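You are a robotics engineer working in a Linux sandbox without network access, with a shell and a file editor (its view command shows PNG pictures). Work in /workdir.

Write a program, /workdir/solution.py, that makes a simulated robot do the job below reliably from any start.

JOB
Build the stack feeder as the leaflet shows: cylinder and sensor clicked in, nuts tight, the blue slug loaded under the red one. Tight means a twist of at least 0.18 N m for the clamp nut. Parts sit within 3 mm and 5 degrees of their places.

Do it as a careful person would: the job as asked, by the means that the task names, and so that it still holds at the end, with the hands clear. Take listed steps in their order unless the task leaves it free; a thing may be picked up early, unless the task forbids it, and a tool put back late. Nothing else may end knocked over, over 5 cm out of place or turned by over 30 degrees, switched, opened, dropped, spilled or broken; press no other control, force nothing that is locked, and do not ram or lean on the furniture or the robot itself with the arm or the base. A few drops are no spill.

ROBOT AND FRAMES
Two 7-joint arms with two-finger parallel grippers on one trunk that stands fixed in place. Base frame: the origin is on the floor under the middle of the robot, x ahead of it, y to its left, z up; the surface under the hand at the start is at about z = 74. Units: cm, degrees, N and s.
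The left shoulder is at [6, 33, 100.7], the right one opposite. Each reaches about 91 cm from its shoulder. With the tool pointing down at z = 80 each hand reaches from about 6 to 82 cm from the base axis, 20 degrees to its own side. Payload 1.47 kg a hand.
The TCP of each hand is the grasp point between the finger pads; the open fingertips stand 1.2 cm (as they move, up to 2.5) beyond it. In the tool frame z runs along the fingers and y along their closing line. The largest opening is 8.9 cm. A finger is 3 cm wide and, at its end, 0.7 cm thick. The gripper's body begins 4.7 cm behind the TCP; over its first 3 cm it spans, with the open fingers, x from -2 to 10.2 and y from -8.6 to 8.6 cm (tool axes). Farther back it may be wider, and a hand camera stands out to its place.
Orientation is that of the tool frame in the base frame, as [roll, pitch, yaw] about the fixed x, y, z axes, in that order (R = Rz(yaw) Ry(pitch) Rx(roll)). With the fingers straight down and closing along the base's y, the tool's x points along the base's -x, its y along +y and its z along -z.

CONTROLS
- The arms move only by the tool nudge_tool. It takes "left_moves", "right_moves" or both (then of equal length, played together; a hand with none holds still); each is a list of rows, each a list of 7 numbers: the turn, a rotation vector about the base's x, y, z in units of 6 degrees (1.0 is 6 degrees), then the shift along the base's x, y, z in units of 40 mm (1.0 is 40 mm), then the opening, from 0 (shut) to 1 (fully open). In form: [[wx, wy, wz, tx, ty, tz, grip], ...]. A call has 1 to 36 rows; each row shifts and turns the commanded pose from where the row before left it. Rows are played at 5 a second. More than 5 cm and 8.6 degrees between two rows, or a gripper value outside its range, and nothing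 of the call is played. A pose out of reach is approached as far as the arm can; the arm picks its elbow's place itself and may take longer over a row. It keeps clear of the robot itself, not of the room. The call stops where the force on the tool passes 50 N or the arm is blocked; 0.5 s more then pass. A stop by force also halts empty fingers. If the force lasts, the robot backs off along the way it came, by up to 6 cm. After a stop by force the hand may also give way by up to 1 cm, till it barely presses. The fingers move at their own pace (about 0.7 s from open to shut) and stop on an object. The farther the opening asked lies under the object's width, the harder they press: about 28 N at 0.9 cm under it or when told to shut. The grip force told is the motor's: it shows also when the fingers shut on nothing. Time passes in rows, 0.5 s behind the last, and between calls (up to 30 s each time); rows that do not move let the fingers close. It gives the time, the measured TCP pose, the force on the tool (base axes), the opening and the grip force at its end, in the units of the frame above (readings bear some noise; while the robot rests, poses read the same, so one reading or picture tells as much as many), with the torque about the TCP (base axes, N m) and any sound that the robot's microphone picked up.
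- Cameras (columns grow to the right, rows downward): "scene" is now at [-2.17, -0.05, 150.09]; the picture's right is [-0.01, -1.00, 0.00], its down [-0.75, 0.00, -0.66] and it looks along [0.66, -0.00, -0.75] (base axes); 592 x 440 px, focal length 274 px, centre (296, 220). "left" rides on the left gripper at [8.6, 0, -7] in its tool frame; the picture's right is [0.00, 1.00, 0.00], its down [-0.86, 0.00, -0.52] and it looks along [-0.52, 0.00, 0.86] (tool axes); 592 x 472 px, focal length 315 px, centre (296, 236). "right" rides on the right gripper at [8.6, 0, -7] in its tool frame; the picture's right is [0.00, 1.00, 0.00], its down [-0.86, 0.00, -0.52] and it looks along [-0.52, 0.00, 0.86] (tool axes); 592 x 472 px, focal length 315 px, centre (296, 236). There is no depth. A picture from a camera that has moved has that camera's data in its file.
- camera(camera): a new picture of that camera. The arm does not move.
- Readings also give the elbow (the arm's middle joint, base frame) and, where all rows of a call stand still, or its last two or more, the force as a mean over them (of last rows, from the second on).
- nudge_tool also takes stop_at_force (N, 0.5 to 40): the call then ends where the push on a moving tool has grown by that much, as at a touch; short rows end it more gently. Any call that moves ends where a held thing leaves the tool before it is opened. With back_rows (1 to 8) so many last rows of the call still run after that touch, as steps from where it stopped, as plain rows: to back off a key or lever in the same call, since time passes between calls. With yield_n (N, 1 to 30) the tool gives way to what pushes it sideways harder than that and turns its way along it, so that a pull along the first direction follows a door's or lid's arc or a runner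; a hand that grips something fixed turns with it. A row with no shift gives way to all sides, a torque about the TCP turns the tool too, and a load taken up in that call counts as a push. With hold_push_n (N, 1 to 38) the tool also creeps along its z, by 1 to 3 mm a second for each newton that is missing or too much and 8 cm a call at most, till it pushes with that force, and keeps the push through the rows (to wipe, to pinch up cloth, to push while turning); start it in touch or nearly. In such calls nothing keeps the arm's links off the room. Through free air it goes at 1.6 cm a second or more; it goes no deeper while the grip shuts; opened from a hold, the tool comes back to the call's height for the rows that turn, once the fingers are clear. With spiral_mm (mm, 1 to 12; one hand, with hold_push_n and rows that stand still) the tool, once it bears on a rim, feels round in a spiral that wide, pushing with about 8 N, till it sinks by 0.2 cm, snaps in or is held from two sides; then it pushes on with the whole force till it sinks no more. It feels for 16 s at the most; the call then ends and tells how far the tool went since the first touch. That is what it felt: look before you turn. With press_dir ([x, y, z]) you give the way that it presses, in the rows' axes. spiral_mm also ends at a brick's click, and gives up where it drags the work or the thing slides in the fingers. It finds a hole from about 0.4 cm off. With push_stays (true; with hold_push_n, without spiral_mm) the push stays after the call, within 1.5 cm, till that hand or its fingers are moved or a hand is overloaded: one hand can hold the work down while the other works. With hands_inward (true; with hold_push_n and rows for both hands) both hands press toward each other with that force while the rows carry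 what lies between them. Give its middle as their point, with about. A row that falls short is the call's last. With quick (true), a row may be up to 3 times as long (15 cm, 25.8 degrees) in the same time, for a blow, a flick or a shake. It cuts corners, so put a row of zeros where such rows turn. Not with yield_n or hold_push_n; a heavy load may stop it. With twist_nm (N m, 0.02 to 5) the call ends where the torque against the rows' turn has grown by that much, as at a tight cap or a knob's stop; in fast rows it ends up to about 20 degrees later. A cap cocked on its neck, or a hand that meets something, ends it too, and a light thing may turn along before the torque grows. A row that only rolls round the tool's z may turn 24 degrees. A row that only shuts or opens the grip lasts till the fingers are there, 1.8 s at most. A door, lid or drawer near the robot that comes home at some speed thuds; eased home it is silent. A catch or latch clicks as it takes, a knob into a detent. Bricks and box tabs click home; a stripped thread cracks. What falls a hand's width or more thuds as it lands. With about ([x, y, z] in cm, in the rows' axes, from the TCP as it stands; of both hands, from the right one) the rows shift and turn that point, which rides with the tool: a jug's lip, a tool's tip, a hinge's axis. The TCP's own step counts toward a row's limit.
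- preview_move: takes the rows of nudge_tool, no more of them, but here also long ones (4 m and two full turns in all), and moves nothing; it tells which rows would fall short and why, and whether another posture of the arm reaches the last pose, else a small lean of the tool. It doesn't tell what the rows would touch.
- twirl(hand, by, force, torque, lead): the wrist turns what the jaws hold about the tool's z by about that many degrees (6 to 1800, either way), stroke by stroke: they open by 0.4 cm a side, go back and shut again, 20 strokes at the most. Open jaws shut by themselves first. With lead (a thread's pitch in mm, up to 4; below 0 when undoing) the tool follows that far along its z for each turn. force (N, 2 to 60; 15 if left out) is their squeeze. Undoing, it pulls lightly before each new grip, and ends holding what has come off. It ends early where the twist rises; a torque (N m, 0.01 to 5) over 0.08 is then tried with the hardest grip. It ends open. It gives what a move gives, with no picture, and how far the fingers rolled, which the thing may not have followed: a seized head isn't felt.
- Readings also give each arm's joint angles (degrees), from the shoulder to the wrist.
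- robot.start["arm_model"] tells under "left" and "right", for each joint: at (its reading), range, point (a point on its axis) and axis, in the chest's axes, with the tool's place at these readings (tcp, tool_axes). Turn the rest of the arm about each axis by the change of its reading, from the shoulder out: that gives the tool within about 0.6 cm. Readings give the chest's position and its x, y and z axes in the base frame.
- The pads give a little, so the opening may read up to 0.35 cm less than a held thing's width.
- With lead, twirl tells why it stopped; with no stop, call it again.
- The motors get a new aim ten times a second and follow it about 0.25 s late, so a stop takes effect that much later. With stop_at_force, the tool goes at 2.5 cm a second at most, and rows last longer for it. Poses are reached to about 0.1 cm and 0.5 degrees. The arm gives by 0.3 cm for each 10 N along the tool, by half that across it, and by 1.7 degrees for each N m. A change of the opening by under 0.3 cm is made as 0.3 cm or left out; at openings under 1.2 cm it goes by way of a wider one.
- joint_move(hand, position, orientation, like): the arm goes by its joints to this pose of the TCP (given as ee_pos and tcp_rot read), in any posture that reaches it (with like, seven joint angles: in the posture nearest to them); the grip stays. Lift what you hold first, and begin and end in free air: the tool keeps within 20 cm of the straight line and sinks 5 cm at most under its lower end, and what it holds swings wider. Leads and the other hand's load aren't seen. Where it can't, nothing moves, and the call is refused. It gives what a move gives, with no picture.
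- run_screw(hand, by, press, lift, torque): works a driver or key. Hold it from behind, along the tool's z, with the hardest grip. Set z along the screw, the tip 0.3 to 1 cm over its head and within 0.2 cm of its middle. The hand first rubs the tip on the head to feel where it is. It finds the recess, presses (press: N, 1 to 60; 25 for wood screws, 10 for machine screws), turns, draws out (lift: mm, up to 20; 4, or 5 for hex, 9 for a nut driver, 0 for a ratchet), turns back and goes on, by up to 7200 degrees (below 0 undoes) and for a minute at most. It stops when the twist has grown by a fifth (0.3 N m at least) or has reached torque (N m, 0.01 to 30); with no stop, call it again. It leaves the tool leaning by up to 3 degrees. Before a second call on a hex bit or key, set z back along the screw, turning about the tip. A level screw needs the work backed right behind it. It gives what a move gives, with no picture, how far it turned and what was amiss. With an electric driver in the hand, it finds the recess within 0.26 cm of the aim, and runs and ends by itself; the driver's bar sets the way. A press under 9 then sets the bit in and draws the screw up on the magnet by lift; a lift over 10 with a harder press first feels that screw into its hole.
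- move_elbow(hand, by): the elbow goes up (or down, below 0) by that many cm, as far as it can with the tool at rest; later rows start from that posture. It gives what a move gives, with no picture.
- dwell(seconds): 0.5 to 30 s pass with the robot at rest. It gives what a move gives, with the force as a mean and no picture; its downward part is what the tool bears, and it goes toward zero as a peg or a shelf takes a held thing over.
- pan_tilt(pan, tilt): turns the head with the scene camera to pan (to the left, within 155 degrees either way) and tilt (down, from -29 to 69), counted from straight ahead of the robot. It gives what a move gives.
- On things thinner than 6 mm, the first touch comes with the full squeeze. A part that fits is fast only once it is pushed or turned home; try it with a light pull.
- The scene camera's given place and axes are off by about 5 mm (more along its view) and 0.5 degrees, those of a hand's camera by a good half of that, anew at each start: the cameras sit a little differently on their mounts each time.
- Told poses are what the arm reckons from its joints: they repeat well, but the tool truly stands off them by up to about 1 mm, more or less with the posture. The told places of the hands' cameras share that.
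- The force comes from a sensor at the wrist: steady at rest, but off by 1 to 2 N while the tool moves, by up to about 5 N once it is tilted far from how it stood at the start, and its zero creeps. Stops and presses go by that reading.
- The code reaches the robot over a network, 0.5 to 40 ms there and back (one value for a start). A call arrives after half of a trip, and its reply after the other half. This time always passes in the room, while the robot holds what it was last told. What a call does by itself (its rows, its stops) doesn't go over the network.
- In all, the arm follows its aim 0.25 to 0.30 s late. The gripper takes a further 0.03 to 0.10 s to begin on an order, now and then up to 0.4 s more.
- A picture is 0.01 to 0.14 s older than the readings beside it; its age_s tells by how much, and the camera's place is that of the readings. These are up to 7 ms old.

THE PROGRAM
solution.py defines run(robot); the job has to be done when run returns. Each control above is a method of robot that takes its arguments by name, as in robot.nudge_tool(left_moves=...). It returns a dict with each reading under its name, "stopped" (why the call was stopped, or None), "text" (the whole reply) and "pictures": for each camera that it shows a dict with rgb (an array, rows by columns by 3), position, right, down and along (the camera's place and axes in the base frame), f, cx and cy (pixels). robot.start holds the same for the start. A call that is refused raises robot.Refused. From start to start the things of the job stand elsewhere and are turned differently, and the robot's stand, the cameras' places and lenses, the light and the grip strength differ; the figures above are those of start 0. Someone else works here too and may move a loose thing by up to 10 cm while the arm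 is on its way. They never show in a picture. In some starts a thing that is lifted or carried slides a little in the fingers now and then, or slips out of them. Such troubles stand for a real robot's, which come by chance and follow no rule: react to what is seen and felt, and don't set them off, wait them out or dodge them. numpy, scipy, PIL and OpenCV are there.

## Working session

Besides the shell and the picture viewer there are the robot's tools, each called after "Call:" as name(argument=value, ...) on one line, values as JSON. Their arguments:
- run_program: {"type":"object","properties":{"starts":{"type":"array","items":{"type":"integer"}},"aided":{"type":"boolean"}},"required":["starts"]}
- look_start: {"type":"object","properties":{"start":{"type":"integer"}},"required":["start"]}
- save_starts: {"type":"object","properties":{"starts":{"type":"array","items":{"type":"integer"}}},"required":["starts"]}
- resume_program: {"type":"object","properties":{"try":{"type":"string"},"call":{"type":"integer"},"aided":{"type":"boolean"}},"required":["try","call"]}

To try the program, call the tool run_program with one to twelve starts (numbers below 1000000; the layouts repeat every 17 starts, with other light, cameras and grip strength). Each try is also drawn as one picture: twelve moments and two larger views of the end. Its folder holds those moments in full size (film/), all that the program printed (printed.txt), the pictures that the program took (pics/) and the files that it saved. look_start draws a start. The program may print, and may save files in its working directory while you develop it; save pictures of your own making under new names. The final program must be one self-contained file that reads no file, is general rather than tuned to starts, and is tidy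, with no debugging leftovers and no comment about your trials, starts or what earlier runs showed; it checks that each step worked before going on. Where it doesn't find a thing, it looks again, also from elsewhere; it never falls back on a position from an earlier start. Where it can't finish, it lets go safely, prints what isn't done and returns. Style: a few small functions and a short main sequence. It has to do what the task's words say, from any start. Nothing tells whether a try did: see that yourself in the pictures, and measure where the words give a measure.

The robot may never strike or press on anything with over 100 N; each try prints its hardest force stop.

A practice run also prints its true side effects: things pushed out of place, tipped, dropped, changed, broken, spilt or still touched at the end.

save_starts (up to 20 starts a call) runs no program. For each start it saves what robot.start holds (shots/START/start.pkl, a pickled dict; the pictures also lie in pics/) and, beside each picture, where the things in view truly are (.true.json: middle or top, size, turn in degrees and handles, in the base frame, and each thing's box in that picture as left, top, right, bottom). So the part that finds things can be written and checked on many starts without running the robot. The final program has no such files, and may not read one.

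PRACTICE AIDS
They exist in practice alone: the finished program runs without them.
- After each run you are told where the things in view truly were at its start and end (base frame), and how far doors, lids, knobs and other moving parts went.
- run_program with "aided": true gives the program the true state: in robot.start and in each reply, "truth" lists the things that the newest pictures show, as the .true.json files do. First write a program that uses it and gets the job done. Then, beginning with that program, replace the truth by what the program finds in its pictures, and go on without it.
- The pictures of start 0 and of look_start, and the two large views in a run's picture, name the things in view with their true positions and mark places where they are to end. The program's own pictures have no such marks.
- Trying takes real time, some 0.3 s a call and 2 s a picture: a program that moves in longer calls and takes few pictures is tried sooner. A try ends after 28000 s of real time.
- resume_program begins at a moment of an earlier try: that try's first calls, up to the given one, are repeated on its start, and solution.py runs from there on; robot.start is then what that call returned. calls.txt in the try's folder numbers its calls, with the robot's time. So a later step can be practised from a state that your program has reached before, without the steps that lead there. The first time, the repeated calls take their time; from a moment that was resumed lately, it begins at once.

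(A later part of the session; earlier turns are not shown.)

```bash
cd /workdir && cat src/c_vision.py && cat t_any.py
```

```text
# ---------------------------------------------------------------- pictures

COLOURS = {  # hue, saturation and brightness, with the table as white
    "tan": ((26, 52), (0.25, 0.54), (0.3, 2)), "yellow": ((28, 60), (0.54, 1), (0.3, 2)),
    "orange": ((-2, 22), (0.35, 1), (0.3, 2)), "red": ((-25, -2), (0.35, 1), (0.3, 2)),
    "green": ((90, 165), (0.2, 1), (0.15, 2)), "blue": ((200, 235), (0.4, 1), (0.35, 2)),
    "black": ((-60, 300), (0, 0.4), (0, 0.46)), "silver": ((-60, 300), (0, 0.25), (0.4, 0.8)),
    "plum": ((-60, 16), (0.08, 0.8), (0, 0.9))}


def grid(x, y, step, z):
    rows, columns = np.meshgrid(np.arange(x[0], x[1] + 1e-6, step), np.arange(y[0], y[1] + 1e-6, step), indexing="ij")
    return np.stack([rows, columns, np.full_like(rows, z)], -1)


def sample(image, pixels):
    return cv2.remap(image, pixels.astype("f4"), None, cv2.INTER_LINEAR, borderMode=cv2.BORDER_REPLICATE)


class Picture:
    def __init__(self, shot, correction=np.eye(4)):
        self.told = pose(shot["position"])
        self.told[:3, :3] = Rotation.from_matrix(np.c_[shot["right"], shot["down"], shot["along"]]).as_matrix()
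        self.pose = self.told @ correction
        self.focal, self.centre = shot["f"], np.array([shot["cx"], shot["cy"]]) - 0.5
        self.screens = []  # shapes, with their poses, that hide what is behind them
        self.image = cv2.GaussianBlur(shot["rgb"].astype("f4"), (0, 0), 0.7)
        pixels = self.project(grid((30, 95), (-50, 50), 1, TABLE))
        table = sample(self.image, pixels)[self.inside(pixels)]
        self.image /= np.median(table[table.min(1) >= np.percentile(table.min(1), 65)], 0)

    def project(self, points):
        local = apply(inv(self.pose), points)
        return local[..., :2] * (self.focal / np.maximum(local[..., 2:], 1e-3)) + self.centre

    def inside(self, pixels):
        return ((pixels > 3) & (pixels < np.array(self.image.shape[1::-1]) - 4)).all(-1)

    def hidden(self, points, screens=None, beyond=1):
        """Which points lie behind a screen, or with a large `beyond`, on any line of sight to one."""
        hidden = np.zeros(len(points), bool)
        for shape, T in self.screens if screens is None else screens:
            hidden |= shape.entry(apply(inv(T), self.pose[:3, 3]), apply(inv(T), points)) < beyond
        return hidden

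    @cached_property
    def masks(self):
        hsv = cv2.cvtColor(self.image, cv2.COLOR_RGB2HSV)
        hsv[..., 0] = (hsv[..., 0] + 60) % 360 - 60
        return {name: (cv2.inRange(hsv, *zip(*np.array(limits, float))) / 255).astype("f4")
                for name, limits in COLOURS.items()}

    def shows(self, colour, points):
        pixels = self.project(points)
        return (sample(self.masks[colour], pixels) > 0.5) & self.inside(pixels)

    @cached_property
    def edge_maps(self):
        """For eight directions, how clear an edge of that direction lies near each pixel."""
        dx, dy = (cv2.Sobel(self.image, -1, *order, scale=1 / 8) for order in ((1, 0), (0, 1)))
        maps = []
        for angle in np.arange(8) * np.pi / 8:
            across = norm(dx * np.cos(angle) + dy * np.sin(angle), axis=2)
            along = norm(dy * np.cos(angle) - dx * np.sin(angle), axis=2)
            clear = np.clip((across - 1.5 * along - 0.01) / 0.04, 0, 1).astype("f4")
            maps.append(cv2.GaussianBlur(cv2.dilate(clear, np.ones((3, 3))), (0, 0), 1.2))
        return np.array(maps)

    def outline(self, shape, T):
        """The shape's edge samples in view: their points, pixels, normals in the picture and weights."""
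        samples, directions = shape.seen_from(apply(inv(T), self.pose[:3, 3]))
        points = apply(T, samples)
        pixels = self.project(points)
        tangents = self.project(apply(T, samples + directions)) - pixels
        lengths = norm(tangents, axis=1) + 1e-9
        keep = self.inside(pixels) & ~self.hidden(points)
        normals = tangents[:, ::-1] * (-1, 1) / lengths[:, None]
        return samples[keep], pixels[keep], normals[keep], np.minimum(lengths[keep] / 4, 1)

    def nearest_edges(self, pixels, normals, reach):
        """How far along each normal the nearest edge lies, and how clear it is."""
        steps = np.arange(-reach - 1, reach + 1.01, 0.5)
        lines = pixels[:, None] + normals[:, None] * steps[:, None]
        aside = normals[:, None, ::-1] * (-1, 1)
        profiles = sum(sample(self.image, lines + k * aside) for k in (-1, 0, 1)) / 3
        slopes = norm(profiles[:, 2:] - profiles[:, :-2], axis=2)
        before, here, after, steps = slopes[:, :-2], slopes[:, 1:-1], slopes[:, 2:], steps[2:-2]
        peaks = (here >= before) & (here > after)
        best = np.arange(len(pixels)), (np.sqrt(here) * peaks * np.exp(-(steps / reach) ** 2 / 2)).argmax(1)
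        bend = np.minimum(before - 2 * here + after, -1e-6)
        offsets = steps + np.clip((before - after) / bend, -1, 1) / 4
        return offsets[best], np.clip((here[best] - 0.012) / 0.04, 0, 1) * peaks[best]


def adjust(sights, spread, reaches):
    """Finds the unknowns that lay the shapes' edges onto those in the pictures.

    A sight is a picture, a shape and a function from the unknowns to the shape's pose. Also returns
    how much edge was found where it should be, and how much was looked for.
    """
    x, prior = np.zeros(len(spread)), np.diag(1 / np.square(spread))
    for reach in reaches:
        rows = []
        for picture, shape, place in sights:
            points, pixels, normals, weights = picture.outline(shape, place(x))
            if len(points):
                slopes = [((picture.project(apply(place(x + dx), points)) - pixels) * normals).sum(1) * 1e3
                          for dx in np.eye(len(x)) / 1e3]
                rows.append(np.c_[(*picture.nearest_edges(pixels, normals, reach), weights, *slopes)])
        if not rows:
            return x, 0, 1
        rows = np.vstack(rows)
        (offsets, clear, weights), slopes, step = rows[:, :3].T, rows[:, 3:], np.zeros(len(x))
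        for _ in range(6):
            trust = weights * clear / (1 + ((offsets - slopes @ step) / (0.3 * reach)) ** 2)
            step = np.linalg.solve((slopes.T * trust) @ slopes + prior, (slopes.T * trust) @ offsets - prior @ x)
        x = x + step
    return x, (weights * np.sqrt(clear) * np.exp(-((offsets - slopes @ step) / 1.3) ** 2)).sum(), weights.sum()


# How unsure a pose is along and about x, y and z
LEVEL = 2, 2, 0.001, 0.01, 0.01, 10           # of a thing on the table
TUMBLED = 2, 2, 1, 15, 15, 15                 # of one that lies on others
BUILT_IN = 0.2, 0.2, 0.08, 0.01, 0.01, 0.7    # of one that was measured before
PUT_IN = 0.2, 0.2, 0.2, 2, 2, 2               # of one that was just let go in its place
STEADY = 0.04, 0.1, 0.04, 0.1, 0.3, 0.1       # of a held part, in the tool's axes
SLID = 0.1, 0.1, 0.1, 0.1, 0.3, 0.1           # of one that has slid in the fingers
SWUNG = 0.1, 0.1, 0.1, 0.3, 3, 0.3            # of one that has turned in them
Fit = namedtuple("Fit", "pose support score")


def fit(shape, T, pictures, spread=LEVEL, reaches=(6, 4, 2.5, 2), pivot=None):
    pivot = pose(T[:3, 3]) if pivot is None else pivot
    arm = inv(pivot) @ T

    def place(x):
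        return pivot @ pose(x[:3], x[3:]) @ arm

    x, found, sought = adjust([(picture, shape, place) for picture in pictures], spread, reaches)
    return Fit(place(x), found / sought, found - 0.45 * sought)


def search(shape, poses, pictures, radius, step):
    """Slides the shape level from each of the poses; returns the best place for each, and its score."""
    shifts = grid((-radius, radius), (-radius, radius), step, 0).reshape(-1, 3)
    found = []
    for T in poses:
        scores = np.zeros(len(shifts))
        for picture in pictures:
            points, _, normals, weights = picture.outline(shape, T)
            stride = len(points) // 70 + 1
            pixels = picture.project(apply(T, points[::stride]) + shifts[:, None]).round().astype(int)
            columns, rows = np.moveaxis(np.clip(pixels, 0, np.array(picture.image.shape[1::-1]) - 1), 2, 0)
            ways = np.round(np.arctan2(*normals[::stride].T[::-1]) * 8 / np.pi).astype(int) % 8
            scores += (picture.edge_maps[ways, rows, columns] - 0.3) @ weights[::stride] * stride
        found.append((scores.max(), pose(shifts[scores.argmax()]) @ T))
    return sorted(found, key=lambda item: -item[0])


def best_fit(shape, poses, pictures, radius, step, count=1, spread=LEVEL, bonus=lambda T: 0):
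    """Fits the most promising of the poses that differ from each other, and returns the best fit."""
    starts = []
    for _, T in search(shape, poses, pictures, radius, step):
        if len(starts) < count and all(norm(turn_between(T, other)) > 25 for other in starts):
            starts.append(T)
    fits = [fit(shape, T, pictures, spread) for T in starts]
    return max(fits, key=lambda found: found.score + bonus(found.pose))


def calibrate(pictures, plate):
    """From views of the plate all round: how the camera sits on its mount, and the plate's pose."""
    def moved(x):
        return pose(plate[:3, 3]) @ pose(x[6:9], x[9:]) @ pose(-plate[:3, 3]) @ plate

    def seen_by(picture):
        return lambda x: picture.pose @ inv(picture.pose @ pose(x[:3], x[3:6])) @ moved(x)

    x, found, sought = adjust([(picture, PLATE, seen_by(picture)) for picture in pictures],
                              (0.5,) * 6 + LEVEL, (10, 7, 4, 3, 2, 2))
    return pose(x[:3], x[3:6]), Fit(moved(x), found / sought, found - 0.45 * sought)
from ds import *
def inside_patch(shape, colours, spot, pictures, count=800, rounds=150):
    rng = np.random.default_rng(0)
    points = shape.points[rng.choice(len(shape.points), 60)] - shape.middle()
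    gaps = [np.minimum(cv2.distanceTransform((sum(picture.masks[c] for c in colours) == 0).astype("u1"), cv2.DIST_L2, 3), 80) ** 0.5 for picture in pictures]
    turns = Rotation.random(count, random_state=0)
    places = (*spot[:2], TABLE + 4) + rng.uniform(-1, 1, (count, 3)) * (4, 4, 2)
    costs = np.full(count, np.inf)
    for scale in np.geomspace(1.2, 0.1, rounds):
        new_turns = Rotation.from_rotvec(rng.normal(0, scale / 4, (count, 3))) * turns
        new_places = places + rng.normal(0, scale, (count, 3))
        cloud = points @ new_turns.as_matrix().transpose(0, 2, 1) + new_places[:, None]
        new = sum(sample(gap, picture.project(cloud)).mean(1) for gap, picture in zip(gaps, pictures)) + np.maximum(TABLE - cloud[..., 2].min(1), 0)
        better = new < costs
        turns = Rotation.from_quat(np.where(better[:, None], new_turns.as_quat(), turns.as_quat()))
        places[better], costs[better] = new_places[better], new[better]
    return [(-costs[k], pose(places[k], turns[k].as_rotvec(degrees=True)) @ pose(-shape.middle())) for k in costs.argsort()]
if __name__ == '__main__':
  ims = []
  for run, i, part, spot, T, sup, get in recognitions('038_start61', '038_start72'):
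    if not (run[-2:] == '61' and i in (391, 398, 405, 412, 419) or run[-2:] == '72' and part.name == 'sensor' and spot[0] > 58): continue
    ps = get(); t0 = time.time(); starts = []
    for sc, P in inside_patch(part.shape, [part.colour] + ['tan'] * (part.colour == 'yellow'), spot, ps):
        if len(starts) < 24 and all(norm(turn_between(P, o)) > 25 for o, _ in starts): starts.append((P, sc))
    t1 = time.time()
    fits = sorted([(fit(part.shape, P, ps, TUMBLED, (12, 9, 6, 4, 2.5, 2)), k, sc) for k, (P, sc) in enumerate(starts)], key=lambda f: -f[0].score)
    print(run, i, part.name, spot, f'{t1 - t0:.1f} {time.time() - t1:.1f}', [(k, round(-sc, 2), round(f.score), round(f.support, 2)) for f, k, sc in fits[:4]], apply(fits[0][0].pose, part.shape.middle()), fits[0][0].pose[2, :3])
    ims += [draw(p, part.shape, fits[0][0].pose, 200, 1) for p in ps]
  sheet(ims, 'v/a.png', 1600)
```

```bash
cd /workdir && cat src/f_look.py
```

```text
# ---------------------------------------------------------------- looking

CAMERA = 8.65, 0, -7  # where a hand's camera sits


def travel(arm, target, around, load=np.empty((0, 3))):
    """Takes the hand, and the points of its load, over everything on the table to the target."""
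    points = np.vstack([hand_points(round(arm.width, 1)), hand_points(round(arm.opening or arm.width, 1)), load])
    ends = arm.tool, target
    height = max(T[2, 3] + around.shortfall(apply(T, points)) for T in [arm.tool] + arm.path(*ends, 1))
    arm.go(*(raised(T, max(0, height - T[2, 3])) for T in ends))
    if height > target[2, 3] + 0.01:
        arm.ease(target)


def look_from(arm, T, around):
    T = arm.within_reach(T)
    arm.opening = OPEN
    travel(arm, raised(T, max(0, around.shortfall(apply(T, hand_points(OPEN))))), around)
    return arm.look()


def look_at(arm, point, winding, around, height=15):
    return look_from(arm, arm.posed((*point[:2], TABLE + height), winding) @ pose((3, 0, 0)), around)


class Bench:
    """The robot, and what is known of the table: the plate, the leaflet and the parts that are built in."""

    def __init__(self, robot):
        self.robot = robot
        self.sounds = set()
        self.arms = [Arm(robot, side, self.sounds) for side in ("left", "right")]
        self.scene_fix = np.eye(4)
        self.things = {}
        self.around = None
        self.let_go_at = []

    @property
    def known(self):
        return list(self.things.values())

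    @property
    def clicked(self):
        return any("snap" in sound for sound in self.sounds)

    def place_of(self, part):
        return self.things["plate"][1] @ pose(part.place)

    def nearest_arm(self, point):
        """The arm nearest to the point, with the other one out of its way."""
        near = min(self.arms, key=lambda arm: norm(point - arm.shoulder))
        self.clear_for(near)
        return near

    def clear_for(self, arm):
        self.withdraw(*(other for other in self.arms if other is not arm))

    def withdraw(self, *arms):
        for arm in arms:
            if not arm.parked:
                if self.around:
                    with suppress(Trouble):
                        travel(arm, arm.posed(arm.home, np.clip(arm.winding(arm.tool), 45, 315)), self.around)
                arm.park()

    def overview(self):
        self.withdraw(*self.arms)
        return Picture(self.robot.camera(camera="scene")["pictures"]["scene"], self.scene_fix)

    def scan(self):
        scene = self.overview()
        self.around = Surroundings(self.known, [scene])
        return scene

    def look_round(self, point):
        arm = self.nearest_arm(point)
        windings = sorted((45, 315), key=lambda winding: abs(winding - arm.winding(arm.tool)))
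        return [look_at(arm, point, winding, self.around) for winding in windings]


def calibrate_hand(arm, plate):
    """Looks at the plate from all round, corrects the hand's camera by it and returns the pictures and the plate."""
    pictures = []
    for winding in (20, 120, 220, 320):
        T = arm.posed((*plate[:2, 3], TABLE + 19), winding) @ pose((3, 0, 0))
        T[0, 3] = min(T[0, 3], plate[0, 3])
        arm.go(arm.within_reach(T))
        pictures.append(arm.look())
    arm.park()
    fix, found = calibrate(pictures, best_fit(PLATE, [plate], pictures, 3, 0.2).pose)
    print("calibrated", arm.side, fix[:3, 3], turn_between(np.eye(4), fix), found.pose[:3, 3], round(found.support, 2))  #D
    if found.support < 0.6:
        raise Trouble("the base plate is not found")
    arm.camera_fix = arm.camera_fix @ fix
    for picture in pictures:
        picture.pose = picture.told @ arm.camera_fix
    return pictures, found.pose


def survey(bench, _setbacks):
    """Finds the plate and the leaflet, and corrects all cameras by the plate."""
    bench.robot.pan_tilt(pan=0, tilt=50)
    scene = bench.overview()
    facing = [spin(angle) for angle in range(-124, -55, 2)]
    plate = best_fit(PLATE, [pose((65, 0, TABLE + 1.2)) @ T for T in facing], [scene], 22, 0.6).pose
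    views = []
    for arm in bench.arms:
        pictures, plate = calibrate_hand(arm, plate)
        views += pictures
    plate = fit(PLATE, plate, views).pose
    scene.pose = pose(plate[:3, 3] - best_fit(PLATE, [plate], [scene], 4, 0.3).pose[:3, 3]) @ scene.pose
    bench.scene_fix = inv(scene.told) @ scene.pose
    leaflet = best_fit(LEAFLET, [pose((80, 0, TABLE)) @ T for T in facing], [scene], 25, 0.6).pose
    leaflet = best_fit(LEAFLET, [leaflet], [scene, *views], 3, 0.2).pose
    bench.things = {"plate": (PLATE, plate), "leaflet": (LEAFLET, leaflet)}
    return True


def coloured(part, T, picture):
    """The share of the part at T that shows its colour."""
    middle = part.shape.middle()
    points = apply(T, middle + 0.7 * (part.shape.points - middle))
    return picture.shows(part.colour, points[None])[0, ~picture.hidden(points)].mean()


def window_seen(part, T, picture):
    """From 1, where the part's window faces the camera and shows, to -1, where it is missing."""
    if not part.window:
        return 0
    points = apply(T, part.window)
    sight = picture.pose[:3, 3] - points[0]
    shows = np.where(picture.shows("plum", points[None])[0], 1, -1) * ~picture.hidden(points)
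    return max(0, -T[:3, 1] @ sight / norm(sight)) * shows.mean()


def recognise(part, spot, pictures, thorough):
    """The pose of the part near the spot: on the table or, if thorough, also on top of other things."""
    lies = [spin(yaw) @ part.resting(turn) for turn in part.lies for yaw in range(0, 360, 8)]
    near = max(3, 0.37 * part.length)
    tries = [([0], near, 0.2, LEVEL), ([0], 7, 0.25, LEVEL), ([0.7, 1.3, 2.1, 3.4, 4.8], 5, 0.25, TUMBLED)]
    best = Fit(None, 0, -np.inf)
    for heights, radius, step, spread in tries if thorough else tries[:1]:
        poses = [pose((*spot[:2], TABLE + height)) @ T for height in heights for T in lies]
        found = best_fit(part.shape, poses, pictures, radius, step, 16, spread,
                         lambda T: 60 * sum(window_seen(part, T, picture) for picture in pictures))
        shares = [coloured(part, found.pose, picture) for picture in pictures]
        print("recognised", part.name, spot, found.pose[:3, 3], turn_between(np.eye(4), found.pose).round(), round(found.support, 2), np.round(shares, 2))  #D
        debug(pictures[-1], [(part.shape, found.pose)], "r")  #D
        if found.support > 0.5 and max(shares) > 0.25 and found.score > best.score:
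            best = found
        if best.support > 0.68:
            break
    return best.pose


def inspect(bench, part, spot, thorough):
    """Looks for the part at the spot, and again where it is seen, so that no likeness is taken for its pose."""
    for _ in range(3):
        pictures = bench.look_round(spot)
        for picture in pictures:
            picture.screens += [thing for thing in bench.known if thing[0] is part.shape]
        T = recognise(part, spot, pictures, thorough)
        if T is None or norm((apply(T, part.shape.middle()) - spot)[:2]) < 1.3:
            break
        spot = apply(T, part.shape.middle())
    return T, pictures


def places_to_look(bench, part, scene, thorough):
    yield from bench.let_go_at[-1:]
    yield from sightings(part, scene, bench.known)[:2]
    if thorough:
        yield bench.place_of(part)[:3, 3]
        yield from bench.let_go_at[-3:-1]
        for point in product((48, 68), (35, 12), (TABLE,)):
            for side in (1, -1):
                view = np.multiply(point, (1, side, 1))
                picture = look_at(bench.nearest_arm(view), view, 60, bench.around, 27)
                yield from sightings(part, picture, bench.known)[:1]


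def find(bench, part, thorough):
    """The pose of the loose part; also maps its surroundings."""
    scene = bench.scan()
    for spot in places_to_look(bench, part, scene, thorough):
        T, pictures = inspect(bench, part, spot, thorough)
        if T is not None:
            bench.around = Surroundings(bench.known, [scene, *pictures], [(part.shape, T)])
            return T
    raise Trouble("it is nowhere to be seen")


def slug_offset(bench):
    """Looks in at the outlet: by how much the blue slug's foot stands out of its place; None if it is not there."""
    plate = bench.things["plate"][1]
    view = plate @ pose((16, 0, 8)) @ spin(180) @ DOWN
    picture = look_from(bench.nearest_arm(apply(plate, 45 * X)), view, bench.around)
    picture.screens += [thing for name, thing in bench.things.items() if name != "plate"]
    plate = fit(PLATE, plate, [picture], BUILT_IN).pose
    offsets, angles = np.arange(-0.8, 6, 0.02), np.linspace(-0.4, 0.4, 15)
    rims = np.c_[7.2 + 1.96 * np.cos(angles), 1.96 * np.sin(angles), 0.04 + 0 * angles] + offsets[:, None, None] * X
    colours = sample(picture.image, picture.project(apply(plate, rims))).mean(1)
    blueness = (colours[:, 2] - colours[:, 0]) / colours.sum(1)
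    rim = offsets[(blueness[:-18] - blueness[18:]).argmax() + 9]
    print("  outlet", rim.round(2), (blueness[:-18] - blueness[18:]).max().round(3), blueness[::10][:14])  #D
    debug(picture, [(SLUG, plate @ pose((7.2 + rim, 0, 0)))], "o")  #D
    return rim if blueness.max() > 0.18 else None


def red_on_top(bench, slug):
    """Looks down the tube whether the red slug is on top in it, and no higher than on one other."""
    mouth = bench.place_of(slug)
    level = raised(mouth, 2.5 - slug.place[2])
    arm = bench.nearest_arm(mouth[:3, 3])
    over = arm.posed(mouth[:3, 3] + 15 * Z, 180) @ pose(turn=(0, 14, 0)) @ pose(-np.array(CAMERA))
    picture = look_from(arm, over, bench.around)
    found = fit(SLUG, level, [picture], (0.1, 0.1, 2, 0.01, 0.01, 0.01))
    top = sample(picture.image, picture.project(apply(level, grid((-1, 1), (-1, 1), 0.25, 2.5)))).mean((0, 1))
    print("  in tube", (found.pose - level)[:3, 3], round(found.support, 2), top)  #D
    debug(picture, [(SLUG, found.pose)], "c")  #D
    return found.support > 0.5 and (found.pose - level)[2, 3] < 1.2 and top[0] > 1.2 * top[2]


def sits(bench, part, proud=0):
    """Looks whether the part is in its place, or at most so far above it."""
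    if part.shape is SLUG:
        return red_on_top(bench, part) if part.colour == "red" else slug_offset(bench) is not None
    pictures = bench.look_round(bench.place_of(part)[:3, 3])
    for picture in pictures:
        picture.screens += [thing for name, thing in bench.things.items() if name != "plate"]
    place = fit(*bench.things["plate"], pictures, BUILT_IN).pose @ pose(part.place)
    found = fit(part.shape, raised(place, proud / 2), pictures, PUT_IN)
    off = (found.pose - place)[:3, 3]
    print("  sits", off, turn_between(place, found.pose).round(1), round(found.support, 2), np.round([coloured(part, found.pose, picture) for picture in pictures], 2))  #D
    debug(pictures[-1], [(part.shape, found.pose)], "c")  #D
    return (found.support > 0.45 and max(coloured(part, found.pose, picture) for picture in pictures) > 0.25
            and norm(off[:2]) < 0.27 and off[2] < 0.25 + proud and norm(turn_between(place, found.pose)) < 4.5)
```

```bash
cd /workdir && cat src/d_arm.py src/e_plan.py
```

```text
# ---------------------------------------------------------------- arms

OPEN = 8.9
REACH = 64.7        # greatest distance from the shoulder to the wrist
WRIST = 24.7, 7.6   # the wrist lies so far behind the TCP and so far beside the tool's axis
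ELBOW_UP = [-29, -25, 0, 135, 0, 70, -90]


def lean_of(T):
    """The rotation vector that tips a hand that points down into the direction of T."""
    axis = np.cross((0, 0, -1), T[:3, 2])
    return axis / max(norm(axis), 1e-9) * np.degrees(np.arccos(np.clip(-T[2, 2], -1, 1)))


class Arm:
    def __init__(self, robot, side, sounds):
        self.robot, self.side, self.sounds = robot, side, sounds
        self.sign = 1 if side == "left" else -1
        self.shoulder = np.add(robot.start["arm_model"][side]["point"][0], robot.start["chest position"])
        self.home = 33, 48 * self.sign, 103
        self.camera_fix = np.eye(4)
        self.opening = OPEN
        self.parked = False
        self.read(robot.start)

    def read(self, reply):
        self.tool = pose(reply[self.side + "_ee_pos"])
        self.tool[:3, :3] = Rotation.from_euler("xyz", reply[self.side + "_tcp_rot"], degrees=True).as_matrix()
        self.width = reply[self.side + "_gripper_width"]
        self.roll = reply[self.side + "_joint angles"][6]
        self.sounds.add(str(reply.get("heard")))
        return reply

    def call(self, control, **arguments):
        try:
            return self.read(getattr(self.robot, control)(**arguments))
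        except self.robot.Refused as refusal:
            raise Trouble(refusal) from None

    def stretch(self, T):
        """The distance from shoulder to wrist that tool poses need."""
        z = T[..., :3, 2]
        v = T[..., :3, 3] - WRIST[0] * z - self.shoulder
        along = (v * z).sum(-1)
        return np.hypot(along, norm(np.cross(v, z), axis=-1) - WRIST[1])

    def bearing(self, point):
        return np.degrees(np.arctan2(point[..., 1] - self.shoulder[1], point[..., 0] - self.shoulder[0]))

    def winding(self, T):
        """How far the wrist is wound up, 0 to 360; at both ends the camera is on the shoulder's side."""
        x, z = T[..., :3, 0], T[..., :3, 2]
        level = x[..., :2] + z[..., :2] * (x[..., 2] / (1 - z[..., 2] + 1e-9))[..., None]
        yaw = np.degrees(np.arctan2(-level[..., 1], -level[..., 0]))
        return self.sign * (yaw - self.bearing(T[..., :3, 3])) % 360

    def strain(self, T, lean):
        """The cost of tool poses that lean by so much; inf where the arm cannot take them."""
        stretch, wound = self.stretch(T), np.abs(self.winding(T) - 180)
        bearing = np.radians(self.bearing(T[..., :3, 3]))
        outward = T[..., 0, 2] * np.cos(bearing) + T[..., 1, 2] * np.sin(bearing)
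        able = (stretch <= REACH) & (wound < 165 - 0.7 * lean) & (outward < 0.55)
        return np.where(able, lean / 25 + (wound / 165) ** 8 + (stretch / REACH) ** 8 / 2, np.inf)

    def posed(self, point, winding, lean=(0, 0, 0)):
        point = np.array(point, float)
        return pose(point, lean) @ spin(self.bearing(point) + self.sign * winding) @ DOWN

    def within_reach(self, T, margin=0):
        """T, leaning outward about the TCP as little as the arm's length allows."""
        bearing = np.radians(self.bearing(T[:3, 3]))
        step = pose(turn=(0.25 * np.sin(bearing), -0.25 * np.cos(bearing), 0))[:3, :3]
        T = T.copy()
        for _ in range(160):
            if self.stretch(T) <= REACH - margin:
                break
            T[:3, :3] = step @ T[:3, :3]
        return T

    def path(self, A, B, step=3.5):
        """Poses along the straight line from A to B that do not wind the wrist past its ends."""
        ends = np.array([[*T[:3, 3], self.winding(T), *lean_of(T)] for T in (A, B)])
        count = int(norm(B[:3, 3] - A[:3, 3]) / step) + 1
        while True:
            between = np.linspace(*ends, count + 1)[1:]
            poses = [self.within_reach(self.posed(v[:3], v[3], v[4:])) for v in between]
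            widest = max(norm(turn_between(*pair)) for pair in zip([A] + poses, poses))
            if widest < 8 or count > 200:
                return poses
            count = int(count * widest / 7.5) + 1

    def play(self, poses, **options):
        """Takes the tool through the poses in as few calls as possible and returns the last reply."""
        self.parked = False
        grip = float(np.clip(self.opening / OPEN, 0, 1))
        rows = [[*(turn_between(A, B) / 6).tolist(), *((B[:3, 3] - A[:3, 3]) / 4).tolist(), grip]
                for A, B in zip([self.tool] + poses, poses)]
        for first in range(0, len(rows), 36):
            reply = self.call("nudge_tool", **{self.side + "_moves": rows[first:first + 36]}, **options)
            if reply["stopped"]:
                break
        return reply

    def go(self, *targets, step=3):
        poses = [self.tool]
        for T in targets:
            poses += self.path(poses[-1], T, step)
        stopped = self.play(poses[1:])["stopped"]
        if stopped:
            raise Trouble(stopped)
        if norm(self.tool[:3, 3] - targets[-1][:3, 3]) > 0.2:
            self.ease(targets[-1])
        if norm(self.tool[:3, 3] - targets[-1][:3, 3]) > 0.6:
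            raise Trouble(f"the {self.side} hand did not get to its aim")

    def touches(self, target, force=4, step=0.12):
        """Goes slowly to the target, and tells whether a touch stopped it."""
        return bool(self.play(self.path(self.tool, target, step), stop_at_force=force)["stopped"])

    def ease(self, target):
        if self.touches(target, 8, 0.5):
            raise Trouble(f"the {self.side} hand met something")

    def lower(self, target, force=4, step=0.12):
        """Goes down until the load bears, and returns there, as the hand gives way after a touch."""
        if self.touches(target, force, step):
            bearing = self.tool
            self.rest()
            self.play([bearing])

    def press(self, force, poses=None, **options):
        self.play(poses or [self.tool] * 8, hold_push_n=force, press_dir=[0, 0, -1], **options)

    def rest(self):
        self.call("dwell", seconds=0.5)

    def grip(self, opening):
        self.opening = opening
        self.play([self.tool])

    def back_off(self, distance):
        self.play(self.path(self.tool, backed(self.tool, distance), 0.7))

    def unwind(self):
        """Rolls the wrist to the middle of its range."""
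        angles = np.linspace(0, self.sign * self.roll, int(abs(self.roll) / 15) + 2)[1:]
        self.play([self.tool @ spin(angle) for angle in angles])

    def park(self):
        """Goes home by the joints, which sets the elbow up; where they find no way, the hand goes there first."""
        home = self.posed(self.home, 90)
        angles = Rotation.from_matrix(home[:3, :3]).as_euler("xyz", degrees=True).tolist()
        for _ in range(2):
            with suppress(Trouble):
                self.call("joint_move", hand=self.side, position=list(self.home), orientation=angles, like=ELBOW_UP)
                break
            self.go(raised(self.tool, home[2, 3] - self.tool[2, 3]), home)
        self.parked = True

    def look(self):
        self.rest()
        picture = Picture(self.robot.camera(camera=self.side)["pictures"][self.side], self.camera_fix)
        picture.screens = [(hand_shape(round(self.width, 1)), self.tool)]
        return picture


# ---------------------------------------------------------------- the table top

CELL = 0.25
GROUND = grid((25, 110), (-65, 65), CELL, TABLE)
BODIES = {"tan": (0.3, 1.9, 2.2), "yellow": (0.3, 1.3, 1.6), "orange": (2.8, 3.4, 4.7), "green": (1.5, 9.5, 10),
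          "red": (0.3, 2.2, 2.5), "blue": (0.3, 2.2, 2.5), "black": (1.9, 2.9, 3.5)}  # two heights in it, and its top
DRAB = "black", "silver"


def disc(radius):
    return cv2.getStructuringElement(cv2.MORPH_ELLIPSE, (2 * round(radius / CELL) + 1,) * 2)


def widened(heights, margin):
    return cv2.dilate(heights, disc(margin))


def cells_of(points):
    cells = np.clip((points[..., :2] - GROUND[0, 0, :2]) / CELL + 0.5, 0, np.array(GROUND.shape[:2]) - 1).astype(int)
    return cells[..., 0], cells[..., 1]


def heights_of(things):
    heights = np.zeros(GROUND.shape[:2], "f4")
    for shape, T in things:
        area = tuple(slice(cells.min(), cells.max() + 1) for cells in cells_of(apply(T, shape.points)))
        share = shape.entry(apply(inv(T), T[:3, 3] + 1e4 * Z), apply(inv(T), GROUND[area].reshape(-1, 3)))
        heights[area] = np.maximum(heights[area], ((1 - share) * (T[2, 3] + 1e4 - TABLE)).reshape(heights[area].shape))
    return heights


def footprints(picture, colour, levels, known):
    """The cells above which the picture shows the colour at all these heights, apart from known things."""
    hit = np.all([picture.shows(colour, GROUND + level * Z) for level in levels], 0)
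    screens = [thing for thing in picture.screens + known if thing[0] is not PLATE or colour in DRAB]
    hit[hit] = ~picture.hidden(GROUND[hit] + levels[0] * Z, screens, beyond=np.inf)
    return hit


def bare_table(picture, level):
    """The cells that look bright, and about as bright as anything near them."""
    here = sample(picture.image.min(2), picture.project(GROUND + level * Z))
    near = cv2.morphologyEx(cv2.GaussianBlur(here, (0, 0), 1.5), cv2.MORPH_CLOSE, np.ones((41, 41)))
    return (here > 0.85 * near) & (near > 0.65)


def sightings(part, picture, known):
    """Places where the picture shows a patch of the part's colour; those of its size that stand alone come first."""
    level = 0.8 * part.shape.middle(part.resting(part.lies[0]))[2]
    area = 1.3 * np.prod(np.ptp(part.shape.points, axis=0)) ** (2 / 3) / CELL ** 2
    bare = bare_table(picture, level)
    patches = (footprints(picture, part.colour, [level], known) & ~bare).astype("u1")
    if part.colour in DRAB:
        patches = cv2.morphologyEx(patches, cv2.MORPH_OPEN, np.ones((4, 4)))
    count, labels = cv2.connectedComponents(cv2.morphologyEx(patches, cv2.MORPH_CLOSE, disc(0.75)))
    found = []
    for patch in ((labels == label).astype("u1") for label in range(1, count)):
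        misfit = abs(np.log(patch.sum() / area))
        if misfit < 2:
            rim = widened(patch, 2.5) > widened(patch, 1.25)
            found.append((misfit - 4 * min(bare[rim].mean(), 0.75), GROUND[patch > 0].mean(0)))
    return [spot for _, spot in sorted(found, key=lambda item: item[0]) if spot[0] < 92 and abs(spot[1]) < 58]


class Surroundings:
    """How high things stand on the table: those known by shape, and those that show in the pictures."""

    def __init__(self, known, pictures, without=()):
        seen = np.max([footprints(picture, colour, levels, [*known, *without]) * np.float32(top)
                       for picture in pictures for colour, (*levels, top) in BODIES.items()], 0)
        seen = cv2.morphologyEx(seen, cv2.MORPH_OPEN, np.ones((3, 3)))
        vacated, built = widened(heights_of(without), 1) > 0, heights_of(known)
        self.heights = np.where(built > 0, built, seen * ~vacated)
        self.free = (bare_table(pictures[0], 0.5) | vacated) & (self.heights == 0)
        self.layers = np.dstack([built] + [widened(self.heights, margin) for margin in (0.25, 0.75, 1.75)])

    def including(self, shape, T):
        more = copy(self)
        more.layers = np.maximum(self.layers, widened(heights_of([(shape, T)]), 1.75)[..., None] * (0, 0, 0, 1))
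        return more

    def crowding(self, points):
        """The cost of each set of points standing where it does, by how near it comes to things."""
        inside = (self.layers[cells_of(points)] + TABLE + 0.1 > points[..., 2:]).any(-2)
        return inside @ (1e4, 20, 3, 0.7)

    def shortfall(self, points):
        """How much higher the points have to be to pass over everything."""
        return (np.maximum(self.layers[..., -1][cells_of(points)], 2) + TABLE + 1.5 - points[..., 2]).max()

    def free_spots(self, radius):
        free = cv2.distanceTransform(self.free.astype("u1"), cv2.DIST_L2, 5) * CELL
        free[(np.abs(GROUND[..., 0] - 52) > 14) | (np.abs(GROUND[..., 1]) > 30)] = 0
        spots = []
        while free.max() > radius and len(spots) < 8:
            spots.append(GROUND.reshape(-1, 3)[free.argmax()])
            free[norm(GROUND - spots[-1], axis=2) < 7] = 0
        return spots


# ---------------------------------------------------------------- planning

Move = namedtuple("Move", "arm grasp target final")


def effort(arms, grasps, places, around, lean_limit=62, lift=2):
    """The cost of holding a part at each of the places, by each arm with each grasp."""
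    tools = np.array(places)[:, None] @ np.array([grasp.tool for grasp in grasps])
    widths = np.array([grasp.width for grasp in grasps])
    lean = np.degrees(np.arccos(np.clip(-tools[..., 2, 2], -1, 1)))
    costs = np.array([arm.strain(raised(tools, lift), lean) for arm in arms]) + np.where(lean > lean_limit, np.inf, 0)
    for place, width in product(range(len(places)), set(widths)):
        usable = np.isfinite(costs[:, place]).any(0) & (widths == width)
        T, hand = tools[place, usable].astype("f4"), hand_points(width + GAP).astype("f4")
        costs[:, place, usable] += around.crowding(hand @ T[:, :3, :3].transpose(0, 2, 1) + T[:, None, :3, 3])
    return np.hstack(costs + np.array([grasp.cost for grasp in grasps]) / 2)


def grasps_for(arms, part, start, around):
    """The part's grasps; where it lies hemmed in, also those that take it with the edge of the pads."""
    if effort(arms, part.grasps, [start], around).min() < 20:
        return part.grasps
    edgewise = [grasp._replace(tool=grasp.tool @ pose(X * shift), cost=grasp.cost + 4)
                for grasp in part.grasps for shift in (-1.1, 1.1)]
    costs = effort(arms, edgewise, [start], around).reshape(len(arms), -1).min(0)
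    return part.grasps + [grasp for grasp, cost in zip(edgewise, costs) if cost < 100]


def plan(arms, part, start, goals, around, setbacks):
    """The next move on the cheapest way to one of the goals, which may lead by way of free spots on the table.

    After repeated setbacks the costs are blurred, so that other moves get their chance.
    """
    def blurred(costs):
        return costs + max(setbacks - 1, 0) * np.random.default_rng(setbacks).random(costs.shape)

    targets = [goal @ spin(360 * k / part.symmetry) for goal in goals for k in range(part.symmetry)]
    finals, grasps = len(targets), grasps_for(arms, part, start, around)
    picking = blurred(effort(arms, grasps, [start], around)[0])
    placing = blurred(effort(arms, grasps, targets, around, 20, part.entry + 1))
    spots = around.free_spots(part.length / 2 + 1)
    if spots and (picking + placing).min() > 4:
        lies = [part.resting(turn) for turn in (*part.lies, *part.tips_from)]
        stops = [pose(spot) @ spin(yaw) @ lie for spot in spots for yaw in range(0, 360, 30) for lie in lies]
        holding = blurred(effort(arms, grasps, stops, around))
        onward = np.full(holding.shape, np.inf)
        for _ in range(4):
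            remaining = (holding + np.minimum(placing.min(0), onward.min(0))).min(1).reshape(-1, len(lies))
            remaining[:, len(part.lies):] = remaining[:, :1]
            onward = holding + 4 + remaining.reshape(-1, 1)
        placing, targets = np.vstack([placing, onward]), targets + stops
    total = picking + placing
    if total.min() > 1e3:
        raise Trouble("no hand can get at it")
    target, choice = np.unravel_index(total.argmin(), total.shape)
    arm, grasp = divmod(choice, len(grasps))
    return Move(arms[arm], grasps[grasp], targets[target], target < finals)
```

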